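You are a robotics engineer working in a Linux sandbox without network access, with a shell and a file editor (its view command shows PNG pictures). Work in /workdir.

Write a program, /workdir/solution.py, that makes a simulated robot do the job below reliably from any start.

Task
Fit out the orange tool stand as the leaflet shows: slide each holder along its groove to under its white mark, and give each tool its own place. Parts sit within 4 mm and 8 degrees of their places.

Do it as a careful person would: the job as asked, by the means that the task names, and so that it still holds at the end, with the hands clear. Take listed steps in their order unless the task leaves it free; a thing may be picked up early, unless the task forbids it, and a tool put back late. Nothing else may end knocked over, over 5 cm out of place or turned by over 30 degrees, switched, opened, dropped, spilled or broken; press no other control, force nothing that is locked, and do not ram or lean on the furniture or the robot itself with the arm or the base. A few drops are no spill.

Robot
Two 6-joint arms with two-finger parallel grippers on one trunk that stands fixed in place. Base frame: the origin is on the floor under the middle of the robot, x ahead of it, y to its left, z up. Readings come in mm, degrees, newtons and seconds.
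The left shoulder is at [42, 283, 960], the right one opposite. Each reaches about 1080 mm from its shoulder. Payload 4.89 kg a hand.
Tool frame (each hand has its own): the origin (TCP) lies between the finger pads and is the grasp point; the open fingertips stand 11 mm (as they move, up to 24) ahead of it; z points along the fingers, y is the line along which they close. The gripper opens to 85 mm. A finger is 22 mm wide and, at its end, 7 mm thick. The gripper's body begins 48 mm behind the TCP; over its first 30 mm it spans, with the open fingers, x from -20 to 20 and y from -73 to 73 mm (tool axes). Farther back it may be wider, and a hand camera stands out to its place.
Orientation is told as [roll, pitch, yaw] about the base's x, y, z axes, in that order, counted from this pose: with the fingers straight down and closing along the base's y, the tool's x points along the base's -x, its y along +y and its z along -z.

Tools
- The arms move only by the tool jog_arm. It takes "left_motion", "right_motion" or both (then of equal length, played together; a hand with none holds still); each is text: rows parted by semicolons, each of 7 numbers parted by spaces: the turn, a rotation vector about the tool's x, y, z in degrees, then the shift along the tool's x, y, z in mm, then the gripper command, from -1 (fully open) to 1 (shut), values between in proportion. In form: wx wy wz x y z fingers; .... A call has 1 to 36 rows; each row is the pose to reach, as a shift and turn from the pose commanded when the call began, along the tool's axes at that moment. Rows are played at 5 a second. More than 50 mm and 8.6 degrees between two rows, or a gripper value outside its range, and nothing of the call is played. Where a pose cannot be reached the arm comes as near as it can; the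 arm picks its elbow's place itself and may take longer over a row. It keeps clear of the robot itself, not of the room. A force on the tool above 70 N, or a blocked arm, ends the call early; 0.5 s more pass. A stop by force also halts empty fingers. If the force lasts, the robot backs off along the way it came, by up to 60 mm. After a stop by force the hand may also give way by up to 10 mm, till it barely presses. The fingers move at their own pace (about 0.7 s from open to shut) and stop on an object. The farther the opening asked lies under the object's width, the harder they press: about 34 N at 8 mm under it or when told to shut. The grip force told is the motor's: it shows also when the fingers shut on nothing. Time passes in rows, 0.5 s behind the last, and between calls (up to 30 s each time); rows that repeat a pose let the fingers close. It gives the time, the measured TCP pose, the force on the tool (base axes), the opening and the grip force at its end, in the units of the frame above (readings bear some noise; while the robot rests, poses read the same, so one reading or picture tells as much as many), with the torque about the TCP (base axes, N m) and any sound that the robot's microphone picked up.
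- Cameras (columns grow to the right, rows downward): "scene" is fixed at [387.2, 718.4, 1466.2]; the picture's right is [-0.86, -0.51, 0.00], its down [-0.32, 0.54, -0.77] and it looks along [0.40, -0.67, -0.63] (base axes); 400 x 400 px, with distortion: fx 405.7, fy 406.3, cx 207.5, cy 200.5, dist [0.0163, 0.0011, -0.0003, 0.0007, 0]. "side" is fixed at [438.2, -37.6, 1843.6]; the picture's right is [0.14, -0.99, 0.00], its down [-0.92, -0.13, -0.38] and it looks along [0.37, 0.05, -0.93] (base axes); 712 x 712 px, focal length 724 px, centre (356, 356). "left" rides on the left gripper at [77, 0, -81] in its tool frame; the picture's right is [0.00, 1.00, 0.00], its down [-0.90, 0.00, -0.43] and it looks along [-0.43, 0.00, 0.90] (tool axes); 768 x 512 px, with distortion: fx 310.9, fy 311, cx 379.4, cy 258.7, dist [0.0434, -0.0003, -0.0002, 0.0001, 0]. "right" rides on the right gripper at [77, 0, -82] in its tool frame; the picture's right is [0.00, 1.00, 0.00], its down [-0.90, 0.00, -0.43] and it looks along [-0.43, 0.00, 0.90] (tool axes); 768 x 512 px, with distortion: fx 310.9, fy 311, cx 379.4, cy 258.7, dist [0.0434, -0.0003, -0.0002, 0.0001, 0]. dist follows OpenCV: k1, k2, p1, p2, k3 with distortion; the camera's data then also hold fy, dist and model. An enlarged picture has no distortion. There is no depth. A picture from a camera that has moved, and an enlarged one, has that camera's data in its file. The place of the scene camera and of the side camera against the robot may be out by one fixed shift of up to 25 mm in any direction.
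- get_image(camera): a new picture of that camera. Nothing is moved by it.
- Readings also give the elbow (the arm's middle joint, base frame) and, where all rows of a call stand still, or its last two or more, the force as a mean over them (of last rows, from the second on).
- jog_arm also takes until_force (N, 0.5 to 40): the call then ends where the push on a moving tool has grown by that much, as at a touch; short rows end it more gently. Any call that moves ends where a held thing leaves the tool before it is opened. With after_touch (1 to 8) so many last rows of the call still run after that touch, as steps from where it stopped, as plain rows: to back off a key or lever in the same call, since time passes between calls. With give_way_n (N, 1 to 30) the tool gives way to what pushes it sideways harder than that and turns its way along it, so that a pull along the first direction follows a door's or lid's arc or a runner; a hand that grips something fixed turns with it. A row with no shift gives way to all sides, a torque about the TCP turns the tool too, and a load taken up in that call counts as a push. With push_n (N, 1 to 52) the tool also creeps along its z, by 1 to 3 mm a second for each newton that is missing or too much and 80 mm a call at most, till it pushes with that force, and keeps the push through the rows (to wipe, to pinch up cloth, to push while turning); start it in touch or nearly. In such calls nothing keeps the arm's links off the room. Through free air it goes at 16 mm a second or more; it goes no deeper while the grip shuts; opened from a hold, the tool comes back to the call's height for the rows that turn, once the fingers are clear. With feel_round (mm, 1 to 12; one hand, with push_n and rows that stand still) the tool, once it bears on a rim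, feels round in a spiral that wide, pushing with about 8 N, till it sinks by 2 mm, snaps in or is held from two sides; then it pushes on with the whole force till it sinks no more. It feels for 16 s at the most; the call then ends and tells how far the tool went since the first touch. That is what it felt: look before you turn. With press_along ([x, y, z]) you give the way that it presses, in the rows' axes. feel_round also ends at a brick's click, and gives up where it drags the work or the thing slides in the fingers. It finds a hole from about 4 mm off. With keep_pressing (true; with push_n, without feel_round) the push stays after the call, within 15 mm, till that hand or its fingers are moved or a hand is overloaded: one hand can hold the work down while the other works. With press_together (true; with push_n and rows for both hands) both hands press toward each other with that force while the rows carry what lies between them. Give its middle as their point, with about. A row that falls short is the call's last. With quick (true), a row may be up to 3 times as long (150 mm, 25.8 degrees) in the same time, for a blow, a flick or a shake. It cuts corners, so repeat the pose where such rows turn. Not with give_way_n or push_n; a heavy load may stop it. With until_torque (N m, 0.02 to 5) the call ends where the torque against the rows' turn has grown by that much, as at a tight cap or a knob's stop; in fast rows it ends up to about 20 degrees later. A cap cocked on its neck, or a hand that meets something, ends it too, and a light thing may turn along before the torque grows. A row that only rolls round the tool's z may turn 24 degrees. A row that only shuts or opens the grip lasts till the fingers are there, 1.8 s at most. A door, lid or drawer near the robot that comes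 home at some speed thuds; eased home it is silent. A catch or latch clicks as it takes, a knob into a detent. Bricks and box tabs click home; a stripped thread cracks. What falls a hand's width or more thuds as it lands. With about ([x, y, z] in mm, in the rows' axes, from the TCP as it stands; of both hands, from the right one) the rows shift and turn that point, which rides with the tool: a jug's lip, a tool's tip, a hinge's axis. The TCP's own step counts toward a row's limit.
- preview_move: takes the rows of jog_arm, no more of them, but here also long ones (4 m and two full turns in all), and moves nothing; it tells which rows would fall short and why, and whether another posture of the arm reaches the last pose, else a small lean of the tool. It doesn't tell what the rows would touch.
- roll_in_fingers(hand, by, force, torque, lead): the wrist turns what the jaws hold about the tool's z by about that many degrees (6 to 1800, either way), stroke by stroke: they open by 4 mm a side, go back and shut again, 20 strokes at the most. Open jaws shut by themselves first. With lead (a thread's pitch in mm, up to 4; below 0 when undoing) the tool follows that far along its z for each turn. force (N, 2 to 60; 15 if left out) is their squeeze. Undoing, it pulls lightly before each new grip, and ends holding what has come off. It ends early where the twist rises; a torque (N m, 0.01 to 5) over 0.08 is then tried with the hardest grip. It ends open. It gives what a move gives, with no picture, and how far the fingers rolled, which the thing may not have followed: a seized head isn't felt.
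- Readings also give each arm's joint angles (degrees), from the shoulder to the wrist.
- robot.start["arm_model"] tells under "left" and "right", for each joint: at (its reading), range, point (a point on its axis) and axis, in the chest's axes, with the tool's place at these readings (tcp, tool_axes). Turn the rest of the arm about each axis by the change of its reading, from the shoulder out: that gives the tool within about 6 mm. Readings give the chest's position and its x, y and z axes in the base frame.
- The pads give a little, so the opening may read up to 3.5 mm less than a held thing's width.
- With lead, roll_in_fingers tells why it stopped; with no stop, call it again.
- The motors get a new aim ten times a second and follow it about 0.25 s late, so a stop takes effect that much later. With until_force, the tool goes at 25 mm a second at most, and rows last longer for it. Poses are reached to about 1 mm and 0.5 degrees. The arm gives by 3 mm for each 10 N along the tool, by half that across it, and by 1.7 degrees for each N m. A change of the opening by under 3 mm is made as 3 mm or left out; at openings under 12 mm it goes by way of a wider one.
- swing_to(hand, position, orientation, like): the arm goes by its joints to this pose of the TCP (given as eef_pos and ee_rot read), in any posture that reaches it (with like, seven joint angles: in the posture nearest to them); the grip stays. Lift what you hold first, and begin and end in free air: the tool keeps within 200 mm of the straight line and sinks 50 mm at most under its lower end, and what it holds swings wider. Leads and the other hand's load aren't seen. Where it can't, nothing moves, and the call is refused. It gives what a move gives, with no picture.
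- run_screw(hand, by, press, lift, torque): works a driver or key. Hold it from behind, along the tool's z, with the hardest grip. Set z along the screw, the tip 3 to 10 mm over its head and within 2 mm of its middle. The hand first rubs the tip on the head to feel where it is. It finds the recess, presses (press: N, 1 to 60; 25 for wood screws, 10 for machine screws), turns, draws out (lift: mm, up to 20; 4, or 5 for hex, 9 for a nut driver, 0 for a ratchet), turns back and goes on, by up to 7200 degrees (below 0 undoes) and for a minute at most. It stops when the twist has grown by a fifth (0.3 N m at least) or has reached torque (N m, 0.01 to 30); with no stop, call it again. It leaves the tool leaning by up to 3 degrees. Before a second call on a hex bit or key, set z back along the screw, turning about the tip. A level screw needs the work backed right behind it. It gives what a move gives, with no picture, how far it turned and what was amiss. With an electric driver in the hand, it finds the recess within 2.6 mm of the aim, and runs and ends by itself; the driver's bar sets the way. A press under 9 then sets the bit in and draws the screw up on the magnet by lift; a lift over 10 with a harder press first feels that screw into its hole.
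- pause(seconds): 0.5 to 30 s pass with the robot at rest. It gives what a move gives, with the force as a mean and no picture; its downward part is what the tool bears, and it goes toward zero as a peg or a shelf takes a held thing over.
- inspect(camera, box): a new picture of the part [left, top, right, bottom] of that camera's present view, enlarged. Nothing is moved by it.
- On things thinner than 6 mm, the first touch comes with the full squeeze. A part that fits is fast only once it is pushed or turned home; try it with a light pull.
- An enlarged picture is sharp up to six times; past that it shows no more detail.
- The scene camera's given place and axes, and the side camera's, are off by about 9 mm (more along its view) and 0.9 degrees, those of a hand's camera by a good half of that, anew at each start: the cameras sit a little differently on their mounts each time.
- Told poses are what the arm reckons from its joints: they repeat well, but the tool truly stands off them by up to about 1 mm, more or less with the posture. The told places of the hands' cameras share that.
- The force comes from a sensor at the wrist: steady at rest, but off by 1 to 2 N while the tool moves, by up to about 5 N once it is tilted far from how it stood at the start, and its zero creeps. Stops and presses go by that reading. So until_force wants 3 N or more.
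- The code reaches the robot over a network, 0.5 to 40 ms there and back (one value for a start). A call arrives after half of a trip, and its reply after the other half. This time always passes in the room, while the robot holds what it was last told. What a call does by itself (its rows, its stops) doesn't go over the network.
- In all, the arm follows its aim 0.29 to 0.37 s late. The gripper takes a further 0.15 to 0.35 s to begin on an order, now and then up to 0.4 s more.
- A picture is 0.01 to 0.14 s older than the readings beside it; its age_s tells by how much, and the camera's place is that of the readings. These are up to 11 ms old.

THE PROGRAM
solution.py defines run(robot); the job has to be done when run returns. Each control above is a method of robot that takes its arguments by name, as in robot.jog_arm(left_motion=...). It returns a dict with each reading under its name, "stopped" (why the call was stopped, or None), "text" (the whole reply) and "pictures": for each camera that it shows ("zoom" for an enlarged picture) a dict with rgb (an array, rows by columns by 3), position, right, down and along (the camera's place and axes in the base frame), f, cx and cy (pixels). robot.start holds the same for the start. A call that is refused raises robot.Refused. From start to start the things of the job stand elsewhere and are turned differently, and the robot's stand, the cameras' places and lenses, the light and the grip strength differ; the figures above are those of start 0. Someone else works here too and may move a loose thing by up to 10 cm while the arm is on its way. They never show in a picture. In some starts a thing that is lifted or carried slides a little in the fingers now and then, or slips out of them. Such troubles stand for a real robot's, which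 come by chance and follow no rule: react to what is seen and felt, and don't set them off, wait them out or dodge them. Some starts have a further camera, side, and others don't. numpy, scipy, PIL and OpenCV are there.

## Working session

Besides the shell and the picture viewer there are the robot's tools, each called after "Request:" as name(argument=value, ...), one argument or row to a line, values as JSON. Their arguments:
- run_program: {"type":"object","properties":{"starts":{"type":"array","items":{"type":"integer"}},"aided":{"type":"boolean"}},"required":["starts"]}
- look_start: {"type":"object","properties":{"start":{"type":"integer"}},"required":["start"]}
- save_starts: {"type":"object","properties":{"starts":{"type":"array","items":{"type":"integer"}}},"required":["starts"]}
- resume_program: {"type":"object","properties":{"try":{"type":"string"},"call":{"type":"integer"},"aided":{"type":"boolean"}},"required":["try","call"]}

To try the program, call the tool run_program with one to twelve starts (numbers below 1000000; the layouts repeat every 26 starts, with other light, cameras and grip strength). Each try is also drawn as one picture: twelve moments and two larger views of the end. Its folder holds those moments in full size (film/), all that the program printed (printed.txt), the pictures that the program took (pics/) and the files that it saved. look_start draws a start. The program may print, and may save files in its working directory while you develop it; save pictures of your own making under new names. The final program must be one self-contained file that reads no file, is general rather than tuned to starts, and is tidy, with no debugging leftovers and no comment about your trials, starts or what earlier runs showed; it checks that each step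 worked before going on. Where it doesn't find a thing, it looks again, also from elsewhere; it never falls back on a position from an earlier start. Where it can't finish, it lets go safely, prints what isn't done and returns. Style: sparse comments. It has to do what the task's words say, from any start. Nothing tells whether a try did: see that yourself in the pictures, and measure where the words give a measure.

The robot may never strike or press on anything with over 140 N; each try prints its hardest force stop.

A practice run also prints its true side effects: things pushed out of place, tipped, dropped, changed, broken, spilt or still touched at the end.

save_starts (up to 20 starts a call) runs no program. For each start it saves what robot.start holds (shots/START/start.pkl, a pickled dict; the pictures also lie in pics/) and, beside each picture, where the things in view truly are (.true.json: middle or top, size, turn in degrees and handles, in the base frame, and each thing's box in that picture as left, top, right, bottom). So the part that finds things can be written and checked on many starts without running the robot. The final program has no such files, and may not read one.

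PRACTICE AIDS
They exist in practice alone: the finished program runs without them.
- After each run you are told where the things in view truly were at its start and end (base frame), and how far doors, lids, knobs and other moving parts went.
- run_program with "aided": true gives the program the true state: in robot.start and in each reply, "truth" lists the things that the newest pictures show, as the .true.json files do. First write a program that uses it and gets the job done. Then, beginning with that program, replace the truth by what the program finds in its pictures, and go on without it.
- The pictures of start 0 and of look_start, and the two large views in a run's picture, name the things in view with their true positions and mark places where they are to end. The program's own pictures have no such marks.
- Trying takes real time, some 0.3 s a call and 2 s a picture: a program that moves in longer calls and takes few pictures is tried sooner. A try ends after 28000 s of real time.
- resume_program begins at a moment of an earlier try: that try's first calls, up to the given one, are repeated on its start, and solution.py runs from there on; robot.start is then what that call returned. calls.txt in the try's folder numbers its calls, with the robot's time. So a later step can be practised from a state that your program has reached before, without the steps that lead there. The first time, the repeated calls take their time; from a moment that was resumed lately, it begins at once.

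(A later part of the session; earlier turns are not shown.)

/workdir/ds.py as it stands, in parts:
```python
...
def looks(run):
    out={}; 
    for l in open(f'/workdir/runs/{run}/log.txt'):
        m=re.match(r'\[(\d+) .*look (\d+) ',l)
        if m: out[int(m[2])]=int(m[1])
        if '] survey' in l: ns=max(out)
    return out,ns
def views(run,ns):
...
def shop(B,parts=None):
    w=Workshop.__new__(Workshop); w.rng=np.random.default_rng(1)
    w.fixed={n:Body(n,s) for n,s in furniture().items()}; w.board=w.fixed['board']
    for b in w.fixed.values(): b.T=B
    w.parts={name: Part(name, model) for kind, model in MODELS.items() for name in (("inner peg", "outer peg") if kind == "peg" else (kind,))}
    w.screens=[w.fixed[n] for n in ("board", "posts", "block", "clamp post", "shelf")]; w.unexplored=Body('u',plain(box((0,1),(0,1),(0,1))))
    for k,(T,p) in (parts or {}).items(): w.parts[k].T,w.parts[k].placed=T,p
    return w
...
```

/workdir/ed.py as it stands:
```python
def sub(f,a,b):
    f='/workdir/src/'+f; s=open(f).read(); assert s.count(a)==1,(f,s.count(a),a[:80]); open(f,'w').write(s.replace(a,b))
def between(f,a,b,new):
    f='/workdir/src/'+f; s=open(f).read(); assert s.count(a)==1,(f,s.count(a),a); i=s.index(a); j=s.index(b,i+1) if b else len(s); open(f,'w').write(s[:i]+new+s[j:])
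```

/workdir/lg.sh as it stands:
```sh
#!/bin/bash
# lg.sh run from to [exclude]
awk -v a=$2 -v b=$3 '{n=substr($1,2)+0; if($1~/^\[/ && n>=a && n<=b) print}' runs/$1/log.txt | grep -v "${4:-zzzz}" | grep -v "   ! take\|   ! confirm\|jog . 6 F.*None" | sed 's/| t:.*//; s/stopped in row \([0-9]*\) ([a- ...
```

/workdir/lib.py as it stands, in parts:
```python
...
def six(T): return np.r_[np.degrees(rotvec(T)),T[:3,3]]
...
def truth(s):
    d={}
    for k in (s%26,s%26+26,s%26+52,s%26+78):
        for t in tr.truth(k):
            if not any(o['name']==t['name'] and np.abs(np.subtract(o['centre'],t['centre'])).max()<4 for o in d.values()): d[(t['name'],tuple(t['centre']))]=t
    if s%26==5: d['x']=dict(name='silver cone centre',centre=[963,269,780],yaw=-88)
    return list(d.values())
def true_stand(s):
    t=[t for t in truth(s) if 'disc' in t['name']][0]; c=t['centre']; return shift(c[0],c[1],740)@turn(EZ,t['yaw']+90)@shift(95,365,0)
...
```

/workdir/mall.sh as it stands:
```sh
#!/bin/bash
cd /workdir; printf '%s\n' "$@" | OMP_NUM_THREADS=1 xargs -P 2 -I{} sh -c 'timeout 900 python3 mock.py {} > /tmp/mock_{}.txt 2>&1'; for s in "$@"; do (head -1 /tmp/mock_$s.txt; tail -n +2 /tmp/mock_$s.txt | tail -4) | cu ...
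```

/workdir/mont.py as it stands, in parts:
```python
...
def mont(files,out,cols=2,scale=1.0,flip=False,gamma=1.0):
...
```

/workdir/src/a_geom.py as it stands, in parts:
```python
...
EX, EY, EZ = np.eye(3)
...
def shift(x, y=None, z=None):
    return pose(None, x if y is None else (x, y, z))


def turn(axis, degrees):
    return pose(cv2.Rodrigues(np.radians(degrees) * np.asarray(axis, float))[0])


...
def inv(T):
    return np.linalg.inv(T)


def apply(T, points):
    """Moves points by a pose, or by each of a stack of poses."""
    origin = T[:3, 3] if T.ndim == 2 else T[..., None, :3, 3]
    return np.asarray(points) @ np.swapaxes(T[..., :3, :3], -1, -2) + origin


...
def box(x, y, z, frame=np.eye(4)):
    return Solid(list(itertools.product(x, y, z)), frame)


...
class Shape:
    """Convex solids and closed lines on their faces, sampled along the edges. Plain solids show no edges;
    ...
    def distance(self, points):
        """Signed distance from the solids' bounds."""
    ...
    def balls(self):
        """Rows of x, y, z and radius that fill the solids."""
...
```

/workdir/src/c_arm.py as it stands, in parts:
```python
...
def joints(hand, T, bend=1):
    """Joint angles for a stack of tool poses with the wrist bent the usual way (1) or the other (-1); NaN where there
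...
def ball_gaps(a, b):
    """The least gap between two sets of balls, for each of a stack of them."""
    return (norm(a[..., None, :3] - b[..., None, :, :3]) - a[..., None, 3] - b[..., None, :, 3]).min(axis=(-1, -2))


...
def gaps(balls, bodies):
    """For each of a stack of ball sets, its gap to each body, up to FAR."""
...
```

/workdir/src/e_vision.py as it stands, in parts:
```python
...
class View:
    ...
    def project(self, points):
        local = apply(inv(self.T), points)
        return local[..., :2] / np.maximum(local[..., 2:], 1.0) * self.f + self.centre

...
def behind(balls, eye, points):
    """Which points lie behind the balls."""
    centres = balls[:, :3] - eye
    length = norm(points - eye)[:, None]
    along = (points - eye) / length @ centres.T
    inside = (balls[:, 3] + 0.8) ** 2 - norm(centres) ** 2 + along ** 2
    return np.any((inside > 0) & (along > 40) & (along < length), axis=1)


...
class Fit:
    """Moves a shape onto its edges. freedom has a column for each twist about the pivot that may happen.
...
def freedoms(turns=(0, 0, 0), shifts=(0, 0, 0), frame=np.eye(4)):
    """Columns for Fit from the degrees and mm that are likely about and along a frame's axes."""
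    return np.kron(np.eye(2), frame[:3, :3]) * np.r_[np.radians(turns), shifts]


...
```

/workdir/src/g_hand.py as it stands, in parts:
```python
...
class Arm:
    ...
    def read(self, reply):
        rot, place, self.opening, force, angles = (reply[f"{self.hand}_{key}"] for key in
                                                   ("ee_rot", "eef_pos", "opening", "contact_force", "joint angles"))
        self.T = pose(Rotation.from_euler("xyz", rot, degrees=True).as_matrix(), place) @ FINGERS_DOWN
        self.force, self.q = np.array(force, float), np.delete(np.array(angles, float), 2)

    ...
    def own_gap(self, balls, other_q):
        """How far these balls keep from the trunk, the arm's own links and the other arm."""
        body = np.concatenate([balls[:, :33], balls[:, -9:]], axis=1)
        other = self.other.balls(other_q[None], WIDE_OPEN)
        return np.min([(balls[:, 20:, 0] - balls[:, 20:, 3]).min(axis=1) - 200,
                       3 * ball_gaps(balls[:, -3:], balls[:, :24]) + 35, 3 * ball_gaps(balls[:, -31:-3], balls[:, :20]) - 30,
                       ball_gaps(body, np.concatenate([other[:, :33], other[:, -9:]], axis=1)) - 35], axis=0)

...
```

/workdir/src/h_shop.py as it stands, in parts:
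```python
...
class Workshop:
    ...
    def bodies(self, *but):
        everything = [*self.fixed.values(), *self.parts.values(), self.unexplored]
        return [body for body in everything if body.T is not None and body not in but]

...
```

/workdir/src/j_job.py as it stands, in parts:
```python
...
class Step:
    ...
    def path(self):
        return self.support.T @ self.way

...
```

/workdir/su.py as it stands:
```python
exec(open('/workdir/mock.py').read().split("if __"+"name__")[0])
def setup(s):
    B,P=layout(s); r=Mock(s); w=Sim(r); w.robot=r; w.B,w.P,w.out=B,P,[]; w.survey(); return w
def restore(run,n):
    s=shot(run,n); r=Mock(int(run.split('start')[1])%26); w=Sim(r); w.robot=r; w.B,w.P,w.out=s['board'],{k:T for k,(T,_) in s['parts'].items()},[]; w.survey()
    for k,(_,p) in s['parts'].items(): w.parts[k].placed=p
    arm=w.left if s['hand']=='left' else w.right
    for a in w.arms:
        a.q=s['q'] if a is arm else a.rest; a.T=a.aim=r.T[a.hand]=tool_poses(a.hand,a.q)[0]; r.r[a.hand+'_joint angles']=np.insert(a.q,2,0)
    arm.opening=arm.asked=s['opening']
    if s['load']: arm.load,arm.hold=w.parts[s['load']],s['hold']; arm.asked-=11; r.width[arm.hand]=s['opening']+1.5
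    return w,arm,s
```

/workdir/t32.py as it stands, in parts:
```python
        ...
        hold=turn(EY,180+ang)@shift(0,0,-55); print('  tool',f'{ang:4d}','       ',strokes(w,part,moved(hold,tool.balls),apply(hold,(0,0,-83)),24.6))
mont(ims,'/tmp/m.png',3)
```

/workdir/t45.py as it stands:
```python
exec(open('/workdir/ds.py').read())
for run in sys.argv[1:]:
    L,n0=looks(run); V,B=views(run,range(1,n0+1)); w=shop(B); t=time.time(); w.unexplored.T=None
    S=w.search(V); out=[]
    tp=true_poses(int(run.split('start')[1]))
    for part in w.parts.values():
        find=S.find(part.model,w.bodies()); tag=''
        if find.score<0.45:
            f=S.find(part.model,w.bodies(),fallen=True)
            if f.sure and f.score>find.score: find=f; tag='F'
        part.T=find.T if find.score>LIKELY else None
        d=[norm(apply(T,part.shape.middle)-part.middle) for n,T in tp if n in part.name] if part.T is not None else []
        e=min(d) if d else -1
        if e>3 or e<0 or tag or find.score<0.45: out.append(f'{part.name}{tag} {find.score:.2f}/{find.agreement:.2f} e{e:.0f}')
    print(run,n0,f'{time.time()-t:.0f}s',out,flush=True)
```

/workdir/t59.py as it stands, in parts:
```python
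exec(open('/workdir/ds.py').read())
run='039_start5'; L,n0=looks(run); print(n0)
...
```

View /workdir/runs/040_start129/film.png

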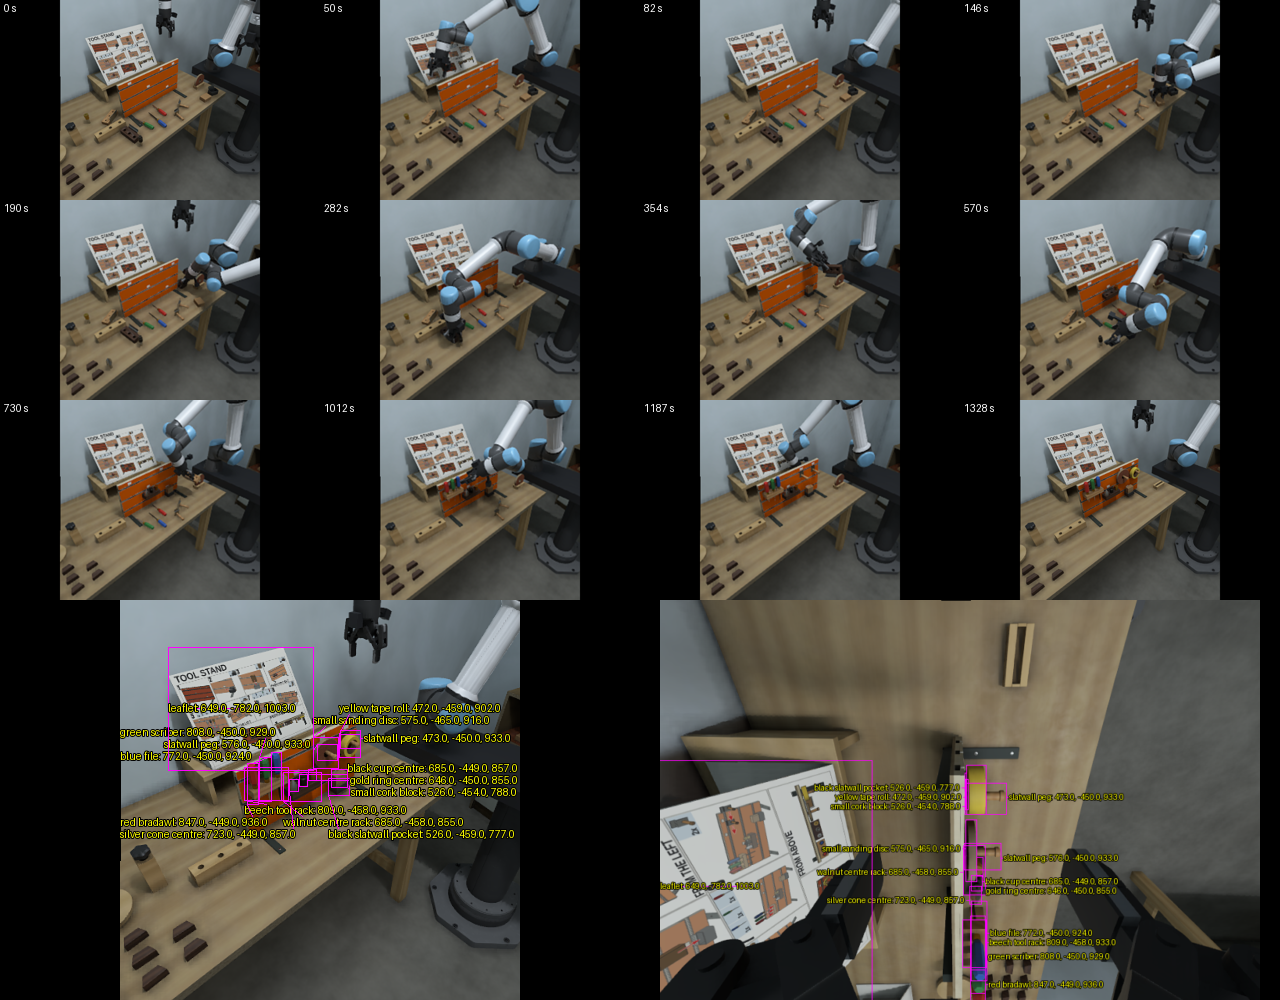

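```bash
cd /workdir && cat > t64.py <<'E'
exec(open('/workdir/lib.py').read())
for s in range(26):
    B=true_stand(s)
    L=[t for t in truth(s) if 'leaflet' in t['name']]
    print(s,six(B)[2:5].round(),[(apply(inv(B),np.array(t['centre'],float)).round(),t.get('size'),round(t['yaw']+90-six(B)[2])) for t in L])
E
python3 t64.py; grep -n "" runs/040_start129/calls.txt | sed -n 393,407p | cut -c1-150
```

```text
0 [  0. 878.   0.] []
1 [  0. 978.   0.] []
2 [  0. 878. 100.] []
3 [  0. 928.   0.] []
4 [  0. 928. 100.] []
5 [  0. 928. 100.] []
6 [  0. 878.   0.] []
7 [  0. 878.  50.] []
8 [  0. 878. -50.] []
9 [  0. 878.   0.] []
10 [  0. 878. -50.] []
11 [  0. 878. -50.] []
12 [  0. 928.  50.] []
13 [  0. 978. -50.] []
14 [  0. 928. -50.] []
15 [ -90.  700. -228.] [(array([309.,   0., 263.]), [420.0, 193.0, 265.0], 0)]
16 [  0. 878.  50.] []
17 [   0.  878. -150.] []
18 [-45. 727. 122.] []
19 [  0. 878.   0.] []
20 [  0. 878.  50.] []
21 [   0.  878. -150.] []
22 [  0. 878. -50.] []
23 [  0. 928.  50.] []
24 [ -45.  797. -444.] []
25 [ -90.  650. -478.] [(array([296.,  -2., 263.]), [420.0, 193.0, 265.0], 0)]
393:393 1132.1 s inspect
394:394 1151.8 s jog_arm
395:395 1155.5 s jog_arm
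396:396 1160.6 s jog_arm
397:397 1160.8 s inspect
398:398 1170.7 s jog_arm
399:399 1172.1 s jog_arm
400:400 1177.2 s jog_arm
401:401 1177.3 s inspect
402:402 1184.6 s jog_arm
403:403 1184.8 s inspect
404:404 1187.1 s jog_arm
405:405 1188.5 s jog_arm
406:406 1191.8 s jog_arm
407:407 1193.2 s jog_arm
```

```bash
cd /workdir && cat > t65.py <<'E'
exec(open('/workdir/ds.py').read())
run=sys.argv[1]; ims=[]
for n in map(int,sys.argv[2:]):
    (v,),B=views(run,[n]); im=(255*(v.rgb[...,::-1]/255.)**0.7).astype(np.uint8).copy()
    for name,T,lim in (('shelf',np.eye(4),((208,460),(-245,245),(0,110))),('leaf',shift(211,0,123)@turn(EY,27.8),((0,60),(-252,252),(-10,305)))):
        C=np.array(list(itertools.product(*lim)),float)
        for a,b in itertools.combinations(C,2):
            if (a!=b).sum()==1:
                P=apply(B@T,np.linspace(a,b,150)); P=P[(P-v.T[:3,3])@v.T[:3,2]>20]
                for p in v.project(P):
                    if np.abs(p).max()<2000: cv2.circle(im,(int(p[0]),int(p[1])),1,(0,255,0) if name=='leaf' else (255,255,0),-1)
    cv2.putText(im,str(n),(3,14),0,0.5,(255,255,0),1); ims.append(im); print(n,apply(inv(B),v.T[:3,3]))
mont(ims,'/tmp/m.png',2)
E
python3 t65.py 040_start129 3 4 5 6 38 84
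```

```text
3 [-244.59 -111.29  463.72]
4 [-275.69  -72.89  493.99]
5 [-284.56   70.09  328.64]
6 [-142.48  135.58  362.83]
38 [138.25 278.28 185.18]
84 [ 116.98 -228.92  184.07]
```

View /tmp/m.png

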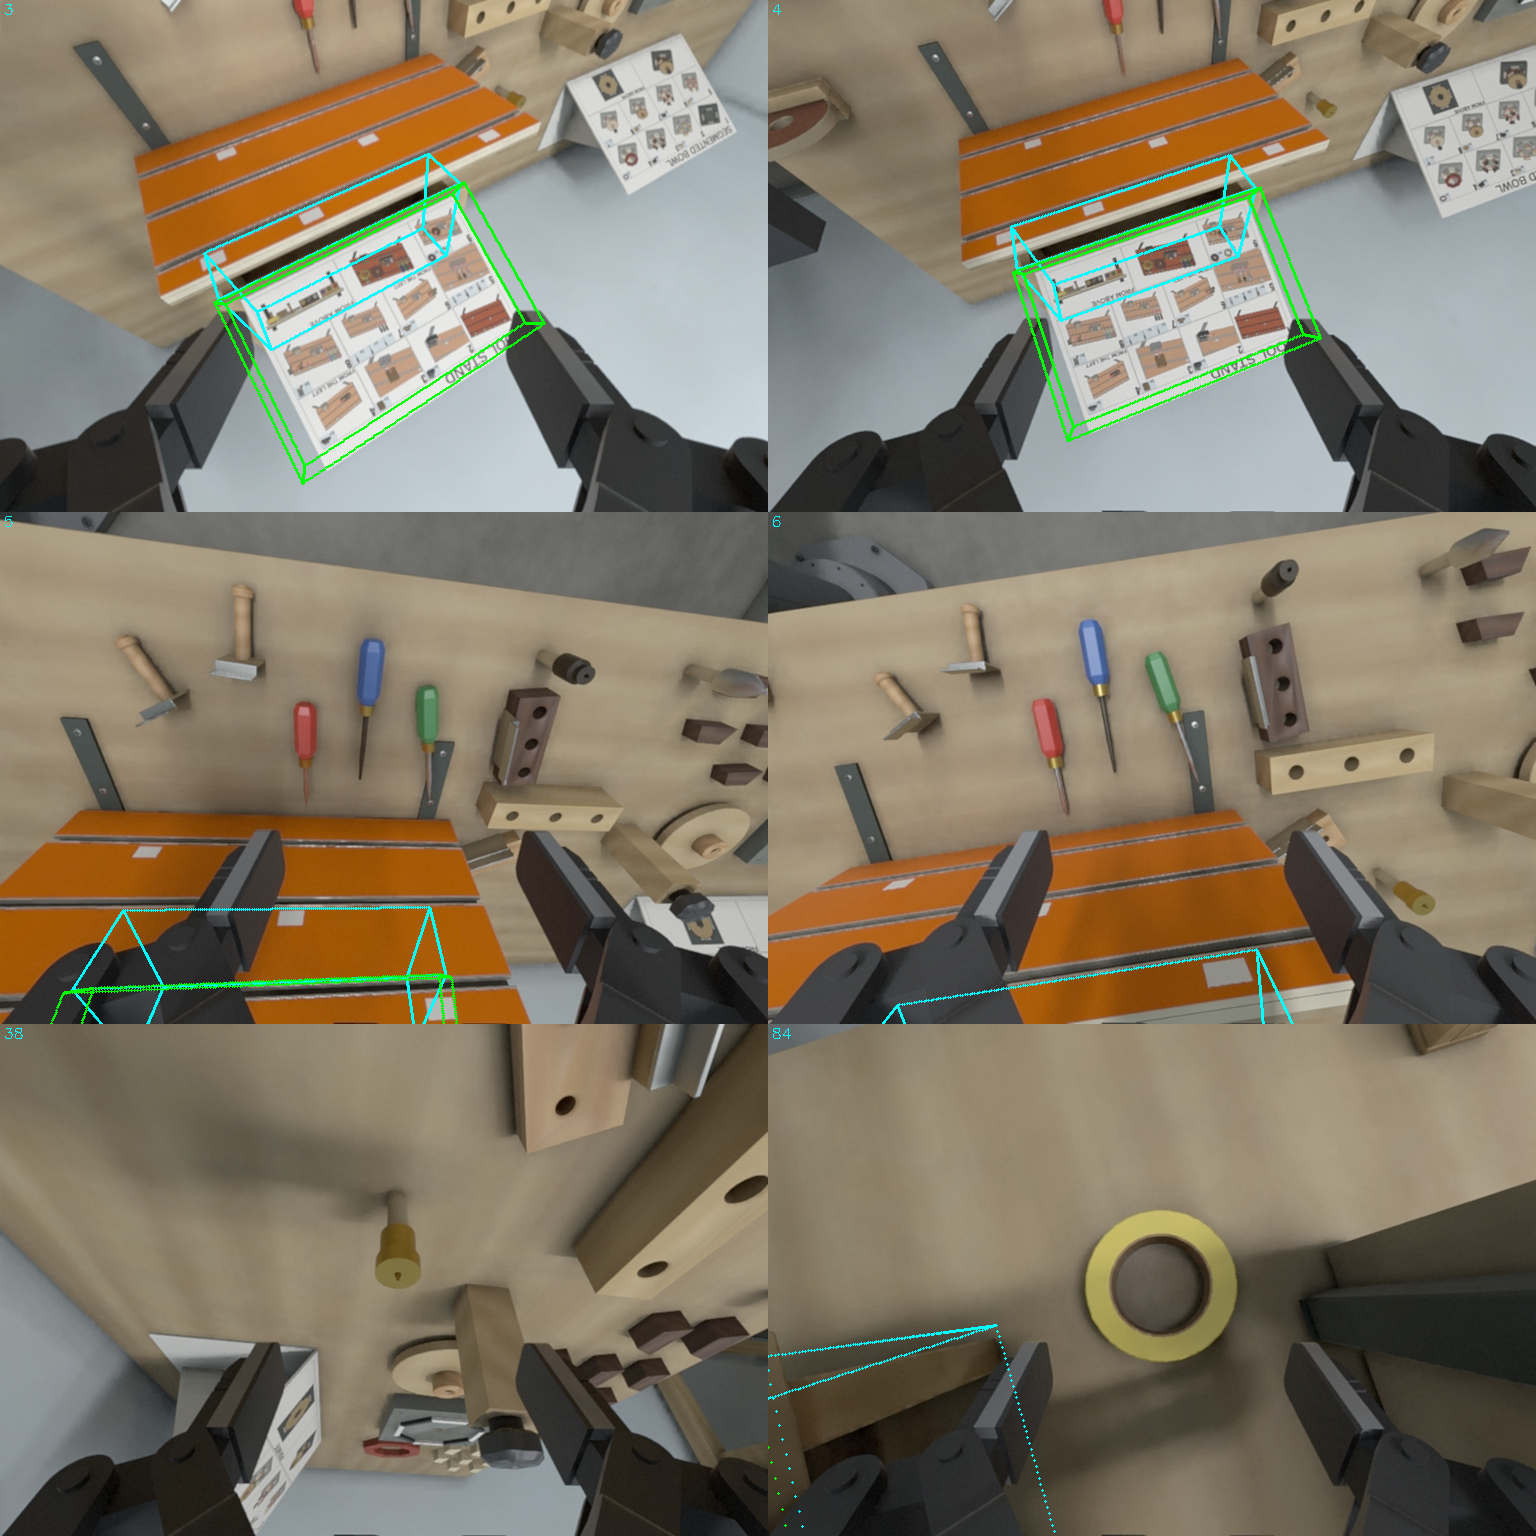

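```bash
cd /workdir && ls runs/040_start129/film runs/040_start129/pics | head -30; cat > t66.py <<'E'
exec(open('/workdir/su.py').read())
w,arm,s=restore('040_start129',84); print(s['q'], six(inv(w.B)@s['T']))
names=[b.name for b in w.bodies()]
for dz in 0,-15,-30,-50:
    q=joints('right',shift(0,0,dz)@s['T'],np.sign(s['q'][4])); b=arm.balls(q,85); g=gaps(b,w.bodies())[0]
    print(dz,q,{n:round(x) for n,x in zip(names,g) if x<30},arm.own_gap(b,arm.other.rest))
    sh=w.fixed['shelf']; d=sh.shape.distance(apply(inv(sh.T),b[0,:,:3]))-b[0,:,3]; i=np.argsort(d)[:4]; print(i-len(d),i,d[i],apply(inv(sh.T),b[0,i,:3]))
    print(ball_gaps(b[:,-3:],b[:,:24]),ball_gaps(b[:,-31:-3],b[:,:20]))
E
python3 t66.py
```

```text
runs/040_start129/film:
00_0s.png
01_50s.png
02_82s.png
03_146s.png
04_190s.png
05_282s.png
06_354s.png
07_570s.png
08_730s.png
09_1012s.png
10_1187s.png
11_1328s.png

runs/040_start129/pics:
000_left.json
000_left.png
000_right.json
000_right.png
000_scene.json
000_scene.png
000_side.json
000_side.png
003_zoom.json
003_zoom.png
005_zoom.json
005_zoom.png
009_zoom.json
009_zoom.png
013_zoom.json
[-37.1  22.8 112.6 107.6 100.2 -16.4] [  90.81 -125.39   25.14  120.11 -202.77   76.09]
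0 [[-37.04  22.8  112.66 107.6  100.2  -16.41]] {'posts': 23, 'shelf': 12} [158.53]
[-27 -31 -29 -67] [171 167 169 131] [12.11 12.61 14.39 14.79] [[ 187.43 -192.11  123.56]
 [ 185.15 -199.51  109.89]
 [ 182.94 -206.11  113.83]
 [ 185.7  -197.86  108.9 ]]
[66.13] [69.86]
-15 [[-37.04  24.39 113.25 109.79 100.2  -16.41]] {'posts': 23, 'shelf': 9, 'tape': 30} [158.53]
[-23 -27 -25 -15] [175 171 173 183] [ 9.48 10.71 12.17 12.72] [[ 189.72 -184.72  122.23]
 [ 187.43 -192.11  108.56]
 [ 185.23 -198.72  112.5 ]
 [ 190.9  -180.63  137.88]]
[66.13] [69.67]
-30 [[-37.04  26.05 113.75 111.95 100.2  -16.41]] {'posts': 23, 'shelf': 6, 'tape': 18} [158.53]
[-15 -19 -23 -21] [183 179 175 177] [ 5.73  6.85  9.   10.06] [[ 190.9  -180.63  122.88]
 [ 192.   -177.33  120.91]
 [ 189.72 -184.72  107.23]
 [ 187.51 -191.32  111.17]]
[66.13] [69.49]
-50 [[-37.04  28.35 114.3  114.8  100.2  -16.41]] {'bench': 10, 'posts': 23, 'shelf': 5, 'tape': 7} [158.53]
[-15 -19 -17 -23] [183 179 181 175] [5.1  7.   9.21 9.28] [[ 190.9  -180.63  102.88]
 [ 192.   -177.33  100.91]
 [ 189.79 -183.93  104.85]
 [ 189.72 -184.72   87.23]]
[66.13] [69.28]
```

```bash
cd /workdir && cat > t67.py <<'E'
exec(open('/workdir/ds.py').read())
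leaf=Shape([box((0,2),(-210,210),(0,297))]); seen=set()
for run in sorted(os.listdir('runs'))[::-1]:
    s=int(run.split('start')[1])%26
    if s in seen or not os.path.exists(f'runs/{run}/v025.pkl'): continue
    try: L,n0=looks(run); V,B=views(run,range(1,8))
    except Exception: continue
    seen.add(s); w=shop(B); fits=[]
    for x in 195,205,215,225:
      for y in -10,0,10:
        fits.append(Fit(V,leaf,B@shift(x,y,130)@turn(EY,27),freedoms((0,0,2),(8,8,0)),[w.board],(3,1.5,0.8)))
    f=max(fits,key=lambda f:f.agreement); print(s,run,six(inv(B)@f.T).round(),f'{f.agreement:.2f} {f.seen:.0f}',flush=True)
E
python3 t67.py | sort -n
```

```text
0 040_start104 [ -0.  27.   0. 224. -14. 130.] 0.49 1439
1 040_start105 [  0.  27.  -1. 209. -11. 130.] 0.64 1328
2 040_start106 [ -0.  27.   0. 234.   0. 130.] 0.71 1771
3 040_start107 [ -0.  27.   0. 220.  -0. 130.] 0.62 1283
4 037_start4 [ -0.  27.   0. 218.  -0. 130.] 0.63 1123
5 040_start109 [  0.  27.  -0. 228.  -5. 130.] 0.73 1186
6 032_start6 [ -0.  27.   0. 228.  -9. 130.] 0.63 1151
7 032_start7 [ -1.  27.   2. 223. -20. 130.] 0.60 1522
8 032_start8 [  0.  27.  -0. 236.   7. 130.] 0.67 1454
9 040_start113 [  0.  27.  -0. 235.  -1. 130.] 0.79 1405
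10 037_start10 [ -0.  27.   0. 233.  -9. 130.] 0.67 1510
11 032_start11 [  0.  27.  -0. 220.  12. 130.] 0.70 1294
12 032_start12 [ -0.  27.   0. 219.  -1. 130.] 0.70 1224
13 040_start117 [ -0.  27.   1. 234.  -8. 130.] 0.61 1317
14 037_start14 [  0.  27.  -1. 229.  10. 130.] 0.73 1334
15 040_start119 [  0.  27.  -0. 220.  -1. 130.] 0.57 1114
16 033_start16 [  0.  27.  -0. 225. -17. 130.] 0.60 1316
17 034_start17 [  0.  27.  -0. 225.   8. 130.] 0.57 1189
18 040_start122 [ -0.  27.   0. 225.  14. 130.] 0.61 1357
19 034_start19 [ -0.  27.   0. 219.  -1. 130.] 0.62 1406
20 025_start20 [ -0.  27.   0. 217.  -1. 130.] 0.64 1645
21 033_start21 [ -0.  27.   0. 210.  -1. 130.] 0.60 1437
22 033_start22 [ -0.  27.   0. 216. -13. 130.] 0.62 1508
23 038_start23 [ -0.  27.   0. 220.  -1. 130.] 0.65 1444
24 040_start128 [  0.  27.  -0. 220.   0. 130.] 0.59 816
25 040_start129 [ -0.  27.   1. 205.  -4. 130.] 0.60 1566
```

```bash
cd /workdir && (OMP_NUM_THREADS=1 python3 t45.py 040_start104 040_start106 040_start109 040_start122 040_start128 040_start113 > /tmp/before.txt 2>&1); cat /tmp/before.txt; grep -n "\.tone\|grains\|tints" src/*.py lib.py | cut -c1-150; sed -n 1,40p src/a_geom.py
```

```text
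040_start104 14 37s ['disc 0.34/0.69 e2', 'gold centre 0.42/0.70 e0']
040_start106 14 33s ['gold centre 0.43/0.75 e1']
040_start109 13 27s []
040_start122 18 33s ['gold centre 0.44/0.59 e2', 'silver centre 0.42/0.66 e0']
040_start128 13 26s ['disc 0.43/0.73 e0']
040_start113 14 30s ['disc 0.43/0.75 e1']
src/e_vision.py:13:        self.tone = cv2.merge([(r + 2 * g + b) / 4, 1.2 * (r - g), 0.8 * ((r + g) / 2 - b)])
src/e_vision.py:14:        self.noise = np.median(norm(self.tone[2::4, ::4] - self.tone[:-2:4, ::4])) / 2
src/e_vision.py:73:        profile = sum(sample(view.tone, line + k * tangent[:, None]) for k in (-3, -1.5, 0, 1.5, 3)) / 5
src/f_search.py:45:        self.cells, self.rng, self.views, self.tints, self.grains, weights = cells, rng, [], [], [], []
src/f_search.py:53:            dx, dy = (cv2.Sobel(view.tone, -1, *order) for order in ((1, 0), (0, 1)))
src/f_search.py:57:            self.tints.append(tint - np.median(sample(tint, view.project(bare)), axis=0))
src/f_search.py:58:            self.grains.append(cv2.GaussianBlur(grain, (0, 0), 1.6))
src/f_search.py:70:        for view, tint, weight in zip(self.views, self.tints, self.weights[:, cells]):
src/f_search.py:81:        for view, grain, weight in zip(self.views, self.grains, self.weights[:, cells]):
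src/f_search.py:128:                score += self.weights[i, cell] * outline_match(self.views[i], cv2.GaussianBlur(self.grains[i], (0, 0), 4 * size), 
"""Fits out the slatwall tool stand in the order of its leaflet. Lengths in mm, angles in degrees."""
import contextlib
import copy
import functools
import itertools
from typing import NamedTuple

import cv2
import numpy as np
from scipy.optimize import least_squares
from scipy.sparse.csgraph import dijkstra
from scipy.spatial import ConvexHull
from scipy.spatial.distance import cdist
from scipy.spatial.transform import Rotation

HANDS = ("left", "right")
EX, EY, EZ = np.eye(3)


# ---------------------------------------------------------------- frames

def pose(R=None, p=(0, 0, 0)):
    T = np.eye(4)
    if R is not None:
        T[:3, :3] = R
    T[:3, 3] = p
    return T


def shift(x, y=None, z=None):
    return pose(None, x if y is None else (x, y, z))


def turn(axis, degrees):
    return pose(cv2.Rodrigues(np.radians(degrees) * np.asarray(axis, float))[0])


def twist(v):
    """Pose from a rotation vector in radians and a shift."""
    return pose(cv2.Rodrigues(np.array(v[:3], float))[0], v[3:])
```

```bash
cd /workdir && cat > /tmp/e.py <<'E'
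from ed import *
sub('e_vision.py', '''    centres = balls[:, :3] - eye
''', '''    if len(points) > 2000:
        return np.concatenate([behind(balls, eye, half) for half in np.array_split(points, 2)])
    centres = balls[:, :3] - eye
''')
E
PYTHONPATH=. python3 /tmp/e.py; ./lg.sh 040_start128 195 268 "look\|find " ; echo; ./lg.sh 040_start122 128 150 "look\|find "; echo;  ./lg.sh 040_start122 335 410 "look\|find "
```

```text
[195 board [0.12 0.33 0.2 ] 0.76/518
[195 holder walnut rack -0.0 1 0.78 best 0.78/224
[195 check walnut rack [-0. -0.05 -0. ] [0.05 0. ] 0.78/224
[195 DO gold centre
[195 take gold centre right cost 13.7 w 24.8 z [0.28 0.2 -0.94] x [0.95 0.07 0.3 ]
[198 confirm gold centre [1.21 1.5 -0.04 -1.8 1.63 -0.12] 0.72
[202 jog r 6 F [-1.2 1.5 -2.1] op 44.4 stop 9
[203 ! grasp the fingers missed the gold centre
[203 ! do the fingers missed the gold centre
[203 DO gold centre
[206 board [-0.19 0.37 0.01] 0.76/500
[206 holder walnut rack -0.1 1 0.78 best 0.78/226
[206 check walnut rack [-0. -0.08 0. ] [0.08 0. ] 0.78/226
[206 seek gold centre
[214 found gold centre [1049.98 -408.5 777.28] [0.56 -0.29 28.42 152.92 204.31 0.14]
[214 take gold centre right cost 18.2 w 24.8 z [0.28 0.28 -0.92] x [0.49 0.78 0.39]
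[216 confirm gold centre [-0.14 -0.13 -2.03 0.06 -0.28 0.17] 0.86
[220 jog r 6 F [0.5 0.1 -0.6] op 55.9 stop 6
[221 ! grasp the fingers missed the gold centre
[221 ! do the fingers missed the gold centre
[221 DO gold centre
[224 board [-0.49 0.32 0.23] 0.73/436
[224 holder walnut rack -0.2 1 0.79 best 0.79/226
[224 check walnut rack [-0. -0.21 -0. ] [0.21 0. ] 0.79/226
[224 seek gold centre
[233 found gold centre [1050.04 -408.55 777.34] [0.18 -0.17 -9.2 153.02 204.02 0.2 ]
[233 take gold centre right cost 13.7 w 24.8 z [0.3 0.31 -0.9 ] x [0.43 0.8 0.42]
[235 confirm gold centre [0.06 -0.13 1.29 0.56 -0.05 0.15] 0.87
[239 jog r 6 F [1.4 -0.2 2.5] op 49.9 stop 8
[240 ! grasp the fingers missed the gold centre
[240 ! do the fingers missed the gold centre
[240 DO gold centre
[243 board [-0.35 0.28 -0.06] 0.75/486
[243 holder walnut rack -0.1 1 0.77 best 0.77/225
[243 check walnut rack [-0. -0.15 0. ] [0.15 0. ] 0.77/225
[243 seek gold centre
[252 found gold centre [1049.94 -408.74 777.32] [-0.48 -0.07 164.89 153.18 203.71 0.19]
[252 take gold centre right cost 12.7 w 24.8 z [0.28 0.07 -0.96] x [0.93 0.21 0.28]
[254 confirm gold centre [0.16 -0.09 0.36 0.42 0.26 0.08] 0.88
[261 grasped right 24.8 [0.8 -0.2 -1.9]
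[261 held 24.8 [0.8 -0.2 -1.9]
[262 hold [-0.26 -0.19 -0.12 0.8 -0.12 0.47] 2 0.83 best 0.83/77
[262 set_down
[264 hold [0.07 -0.12 0.15 0.7 0.07 -1.08] 2 0.81 best 0.81/76
[265 jog r 5 F [1.6 -0.2 -1.3] op 24.8 None 
[266 jog r 3 F [1.5 -0.5 0.3] op 24.8 stop 13
[266 let_go gold centre [-227.6 96.1 2.26]
[268 put gold centre [705.18 -215.42 777.13] [0. -0. -97.43 -227.48 96.49 0. ]
[268 take gold centre right cost 1.6 w 24.8 z [-0.4 -0.3 -0.87] x [0.69 0.53 -0.5 ]

[130 hold [-0.4 -0.62 1.03 1.08 0.35 0.14] 2 0.73 best 0.79/112
[130 handover right [41.28 47.25 71.95 153.75 102.08 -98.83] cost 14.5 [-36.68 -45.79 13.85] [0.97 0.26 -0. ] [-17.73 69.55 31.41 32.34 55.8
[132 hold [-5.72 5.6 -6.99 -3.34 -0.89 2.47] 38 0.70 best 0.78/113
[138 grasped left 28.4 [2.2 -0.4 -1.2]
[138 let_go walnut rack [-101.62 29.46 111.99]
[142 hold [-0.47 -6.99 -0.14 5.94 -0.33 -10.8 ] 2 0.68 best 0.77/164
[142 bring
[142 ! bring the walnut rack is held the wrong way
[142 ! do the walnut rack is held the wrong way
[143 hold [0.01 -0.07 0.02 0.04 -0.01 -0.06] 2 0.76 best 0.76/170
[143 set_down
[146 hold [-0.11 -0.89 -0.07 0.45 0.14 -0.35] 2 0.69 best 0.69/170
[147 jog l 5 F [1.5 -0.4 -2.1] op 28.1 None 
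[148 jog l 3 F [1.7 -0.7 -0.2] op 28.1 stop 14
[148 let_go walnut rack [-213.87 -237.19 57.26]
[150 put walnut rack [437.64 96.07 795.37] [-65.25 75.22 -75.22 -214.53 -237.16 56. ]
[150 DO walnut rack
[150 take walnut rack left cost 5.5 w 27.7 z [-0.57 -0.42 -0.71] x [-0.57 -0.42 0.71]

[336 board [-0.44 -0.02 0.45] 0.63/334
[336 holder beech rack -1.3 1 0.76 best 0.76/193
[336 check blue tool [-0.88 1.35 0.46] [1.68 0.32] 0.70/117
[336 DO green tool
[336 take green tool left cost 7.6 w 24.6 z [0.66 -0.55 -0.5 ] x [0.38 -0.32 0.87]
[339 confirm green tool [0.13 0.12 0.05 -0.58 -0.37 -0.13] 0.66
[345 jog l None F [0.1 -0.4 -0.5] op 13.6 stop 3: the held thing left the tool; the comman 
[345 ! arrived the green tool left the fingers
[345 ! grasp the green tool left the fingers
[345 ! do the green tool left the fingers
[345 DO green tool
[347 board [0.3 -0.1 -0.07] 0.65/686
[347 holder beech rack -0.9 1 0.75 best 0.75/182
[347 check beech rack [-0. -0.88 0. ] [0.88 0. ] 0.75/182
[347 seek green tool
[355 found green tool [779.35 317.03 750.27] [71.85 -63.67 -65.91 -101.96 175.78 10.94]
[355 take green tool left cost 8.1 w 24.6 z [0.67 -0.53 -0.52] x [-0.39 0.33 -0.86]
[358 confirm green tool [0.39 0.22 0.03 -0.22 0.17 2.01] 0.49
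[363 jog l None F [-0.4 -0.6 0. ] op 11.6 stop 1: the held thing left the tool; the comman 
[365 ! grasp the fingers missed the green tool
[365 ! do the fingers missed the green tool
[365 DO green tool
[367 board [0.32 0.01 0.33] 0.60/372
[367 holder beech rack -1.1 1 0.80 best 0.80/178
[367 check beech rack [-0. -1.14 0. ] [1.14 0. ] 0.80/178
[367 seek green tool
[375 found green tool [772.64 296.73 750.02] [63.4 -77. -78.92 -92.32 156.85 10.69]
[375 take green tool left cost 10.3 w 24.6 z [0.39 -0.58 -0.72] x [0.38 -0.61 0.7 ]
[377 confirm green tool [0.23 -0.28 0.18 0.13 -0.23 -0.14] 0.69
[382 jog l None F [0.1 -0.8 -0.4] op 10.4 stop 1: the held thing left the tool; the comman 
[384 ! grasp the fingers missed the green tool
[384 ! do the fingers missed the green tool
[384 DO green tool
[386 board [0.57 -0.23 0.03] 0.65/645
[386 holder beech rack -1.0 1 0.73 best 0.73/178
[386 check beech rack [-0. -1.02 0. ] [1.02 0. ] 0.73/178
[386 seek green tool
[394 found green tool [784.63 282.95 750.62] [64.65 -76.92 -76.59 -74.1 155.59 11.27]
[394 take green tool left cost 10.7 w 24.6 z [0.41 -0.58 -0.7 ] x [-0.4 0.58 -0.71]
[396 confirm green tool [-0.19 -0.13 -0.08 0.17 -0.07 -2.32] 0.61
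[403 grasped left 24.9 [-0.1 -0.6 -0.8]
[403 held 24.9 [-0.1 -0.6 -0.8]
[403 bring
[404 at z [0.51 0.48 -0.71] x [0.49 0.52 0.7 ]
[405 hold [0.26 0.88 -0.59 -0.93 0.09 -1.06] 2 0.71 best 0.71/48
[405 board [0. 0. 0.] 0.27/142
[405 holder beech rack -0.9 14 0.56 best 0.56/104
[408 jog l 3 F [-1.4 0.5 0.6] op 24.9 None 
[409 jog l 5 F [-1.6 0.6 0.3] op 24.9 None 
[410 jog l 3 F [-1.1 0.3 1.7] op 24.9 stop 8
[410 let_go green tool [-28.77 159.8 188.8 ]
```

```bash
cd /workdir && W=500 timeout 570 ./mall.sh 24 25 18 13
```

```text
24 199s sim595 calls274 pocket:r5 cork:r4 blue:r2 >[-186  181] ~walnut[ 42 323] walnut:r6 H:l39 H:r15 f gold:r19 >[ 108 -389] gold:r2 black:r5 silver:r4 beech:r1 H:l35 H:r14 red:r2 green:r4 blue:r4 inner:r5 outer:r4 tape:r2 disc:r2 push  LEFT []
25 120s sim585 calls277 cork:l1 >[-226 -219] pocket:l3 cork:l2 walnut:r2 H:l36 H:r15 f blue:r2 >[-151  289] ~gold[120 363] gold:r4 black:r5 silver:r4 beech:r5 H:l38 H:r16 f red:r3 green:r4 blue:r4 inner:l4 outer:l4 tape:r6 disc:r2 push  LEFT []
18 97s sim555 calls268 cork:r1 >[-222 -228] pocket:l5 cork:r2 walnut:l1 H:r36 H:l15 f gold:l3 black:l1 >[-161 -268] black:l5 silver:l4 beech:l1 H:r33 H:l13 blue:l2 green:l4 red:l4 inner:l4 outer:l4 tape:l2 disc:l2 push  LEFT []
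13 42s sim498 calls246 cork:r1 >[-215 -393] pocket:r3 >[-217 -299] pocket:r3 cork:r2 walnut:l3 push gold:l3 black:l5 silver:l4 beech:l1 H:r15 f blue:r2 green:l4 red:l5 inner:r5 outer:r5 tape:r2 disc:r4 push  LEFT []
```

```bash
cd /workdir && sed -n 40,230p src/a_geom.py; cat build.py; awk 'length>120{print FILENAME":"FNR": "length}' src/*.py | wc -l;  awk 'length>130{print FILENAME":"FNR": "length}' src/*.py | wc -l; python3 -m pyflakes --version; python3 -m black --version
```

```text
    return pose(cv2.Rodrigues(np.array(v[:3], float))[0], v[3:])


def twists(v):
    """Poses from rows of a rotation vector in degrees and a shift."""
    T = np.tile(np.eye(4), (len(v), 1, 1))
    T[:, :3, :3], T[:, :3, 3] = Rotation.from_rotvec(v[:, :3], degrees=True).as_matrix(), v[:, 3:]
    return T


def rotvec(R):
    return Rotation.from_matrix(R[:3, :3]).as_rotvec()


def inv(T):
    return np.linalg.inv(T)


def apply(T, points):
    """Moves points by a pose, or by each of a stack of poses."""
    origin = T[:3, 3] if T.ndim == 2 else T[..., None, :3, 3]
    return np.asarray(points) @ np.swapaxes(T[..., :3, :3], -1, -2) + origin


def norm(v):
    return np.sqrt(np.einsum("...i,...i", v, v))


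def unit(v):
    return np.asarray(v, float) / np.maximum(norm(v), 1e-9)[..., None]


def angle(a, b):
    return np.degrees(np.arccos(np.clip(unit(a) @ unit(b), -1, 1)))


def apart(A, B):
    """Distance and angle between two poses."""
    cos = (np.sum(A[:3, :3] * B[:3, :3]) - 1) / 2
    return norm(A[:3, 3] - B[:3, 3]), np.degrees(np.arccos(np.clip(cos, -1, 1)))


def blend(A, B, n):
    """n poses on the straight way from A (left out) to B."""
    w = rotvec(A[:3, :3].T @ B[:3, :3])
    return [pose(A[:3, :3] @ cv2.Rodrigues(w * s)[0], A[:3, 3] + s * (B[:3, 3] - A[:3, 3]))
            for s in np.arange(1, n + 1) / n]


def swing(a, b):
    """The least turn that takes direction a to direction b."""
    axis = np.cross(a, b)
    if norm(axis) < 1e-9:
        axis = np.cross(a, EX if abs(a[0]) < 0.9 else EY)
    return turn(unit(axis), angle(a, b))


# ---------------------------------------------------------------- shapes

class Solid:
    """A convex body with its faces, its edges and a bounding box or cylinder."""

    def __init__(self, points, frame=np.eye(4), round_=False):
        local = np.asarray(points, float)
        self.corners = apply(frame, local)
        hull = ConvexHull(self.corners)
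        faces = hull.equations
        self.planes = np.unique(faces.round(3), axis=0)
        self.edges = []
        for i, (triangle, others) in enumerate(zip(hull.simplices, hull.neighbors)):
            for k, j in enumerate(others):
                if j > i and faces[i, :3] @ faces[j, :3] < 0.9999:
                    self.edges.append((*np.delete(triangle, k), faces[i, :3], faces[j, :3]))
        low, high = local.min(0), local.max(0)
        self.frame, self.half, self.round = frame @ shift((low + high) / 2), (high - low) / 2, round_
        if round_:
            self.half[:2] = self.half[:2].max()


def box(x, y, z, frame=np.eye(4)):
    return Solid(list(itertools.product(x, y, z)), frame)


def ring(radius, z, sides=24):
    a = np.arange(sides) * 2 * np.pi / sides
    return np.c_[radius * np.cos(a), radius * np.sin(a), np.full(sides, float(z))]


def lathe(*profile, sides=24, frame=np.eye(4)):
    return Solid(np.vstack([ring(r, z, sides) for r, z in profile]), frame, True)


def outline(x, y, z, radius):
    """A level rectangle with rounded corners."""
    points = []
    for k, (i, j) in enumerate([(1, 1), (0, 1), (0, 0), (1, 0)]):
        a = np.radians(90 * k + np.linspace(0, 90, 5))
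        middle = np.array([x[i] - radius * (2 * i - 1), y[j] - radius * (2 * j - 1), z])
        points.append(middle + radius * np.c_[np.cos(a), np.sin(a), 0 * a])
    return np.vstack(points)


class Shape:
    """Convex solids and closed lines on their faces, sampled along the edges. Plain solids show no edges;
    the lines of an orange shape run clockwise round its orange."""

    def __init__(self, solids, lines=(), spacing=3.0, plain=(), orange=False):
        self.solids, self.orange = list(solids) + list(plain), orange
        corners, edges = [], []
        for solid in solids:
            edges += [(a + len(corners), b + len(corners), m, n) for a, b, m, n in solid.edges]
            corners += list(solid.corners)
        for points, normal in lines:
            k = len(corners)
            edges += [(k + i, k + (i + 1) % len(points), normal, normal) for i in range(len(points) - (len(points) == 2))]
            corners += list(points)
        self.corners = np.array(corners, float)
        self.extent = np.vstack([s.corners for s in self.solids])
        self.low, self.high = self.extent.min(0), self.extent.max(0)
        self.middle = (self.low + self.high) / 2
        self.radius = norm(self.extent - self.middle).max()
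        if not edges:
            return
        a, b, m, n = (np.array(column) for column in zip(*edges))
        length = norm(self.corners[b] - self.corners[a])
        count = np.ceil(length / spacing).astype(int)
        edge = np.repeat(np.arange(len(a)), count)
        self.share = np.concatenate([(np.arange(c) + 0.5) / c for c in count])[:, None]
        self.ends = a[edge], b[edge]
        self.points = self.corners[a[edge]] * (1 - self.share) + self.corners[b[edge]] * self.share
        self.along = unit(self.corners[b] - self.corners[a])[edge]
        self.normals = m[edge].astype(float), n[edge].astype(float)
        bend = np.sum(m * n, axis=1)[edge]
        self.sharp = (bend < 0.8) | (bend > 0.99999)
        self.weight = (length / count)[edge] / spacing
        m, n = self.normals
        self.weight[np.minimum(self.height(self.points + 0.2 * m - 0.1 * n), self.height(self.points + 0.2 * n - 0.1 * m)) < 0] = 0

    def height(self, points):
        """Signed distance from the solids' faces."""
        return np.min([np.max(points @ s.planes[:, :3].T + s.planes[:, 3], axis=-1) for s in self.solids], axis=0)

    def distance(self, points):
        """Signed distance from the solids' bounds."""
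        least = np.inf
        for solid in self.solids:
            local = np.abs((points - solid.frame[:3, 3]) @ solid.frame[:3, :3])
            if solid.round:
                local[..., 0] = local[..., 1] = np.hypot(local[..., 0], local[..., 1])
            out = (local - solid.half)[..., int(solid.round):]
            least = np.minimum(least, norm(np.maximum(out, 0)) + np.minimum(out.max(axis=-1), 0))
        return least

    def balls(self):
        """Rows of x, y, z and radius that fill the solids."""
        rows = []
        for solid in self.solids:
            r = np.clip(solid.half.min(), 3.5, 13)
            span = np.maximum(solid.half - 0.8 * r, 0) * (solid.half > 1.05 * r)
            grid = np.array(list(itertools.product(*(np.linspace(-s, s, int(np.ceil(1.3 * s / r)) + 1) for s in span))))
            if solid.round:
                grid[:, :2] *= np.minimum(span[0] / np.maximum(norm(grid[:, :2]), 1e-6), 1)[:, None]
            rows.append(np.c_[apply(solid.frame, grid), np.full(len(grid), r)])
        return np.vstack(rows)

    def hides(self, eye, points, slack=0.4):
        """Which points lie behind or inside this shape, seen from eye (all in its own frame)."""
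        hidden = np.zeros(len(points), bool)
        rays = points - eye
        reach = np.clip(rays @ (self.middle - eye) / np.sum(rays * rays, axis=1), 0, 1)
        near = np.flatnonzero(norm(eye + reach[:, None] * rays - self.middle) < self.radius)
        for solid in self.solids if len(near) else ():
            start = solid.planes[:, :3] @ eye + solid.planes[:, 3] + slack
            rate = rays[near] @ solid.planes[:, :3].T
            rate[np.abs(rate) < 1e-9] = 1e-9
            t = -start / rate
            enter = np.where(rate < 0, t, 0).max(axis=1)
            leave = np.where(rate > 0, t, 1).min(axis=1)
            hidden[near] |= np.maximum(enter, 0) < np.minimum(leave, 1)
        return hidden

    def visible(self, eye):
        """Indices of the edge samples that show from eye."""
        a, b = (np.sum((eye - self.points) * n, axis=1) > 0 for n in self.normals)
        index = np.flatnonzero(np.where(self.sharp, a | b, a ^ b) & (self.weight > 0))
        return index[~self.hides(eye, self.points[index])]
import glob,sys
src=''.join(open(f).read() for f in sorted(glob.glob('/workdir/src/[a-k]_*.py')))
for extra in sys.argv[1:]: src+='\n\n'+open(extra).read()
open('/workdir/solution.py','w').write(src)
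print(len(src.splitlines()),'lines')
82
24
python3.13: No module named pyflakes
python3.13: No module named black
```

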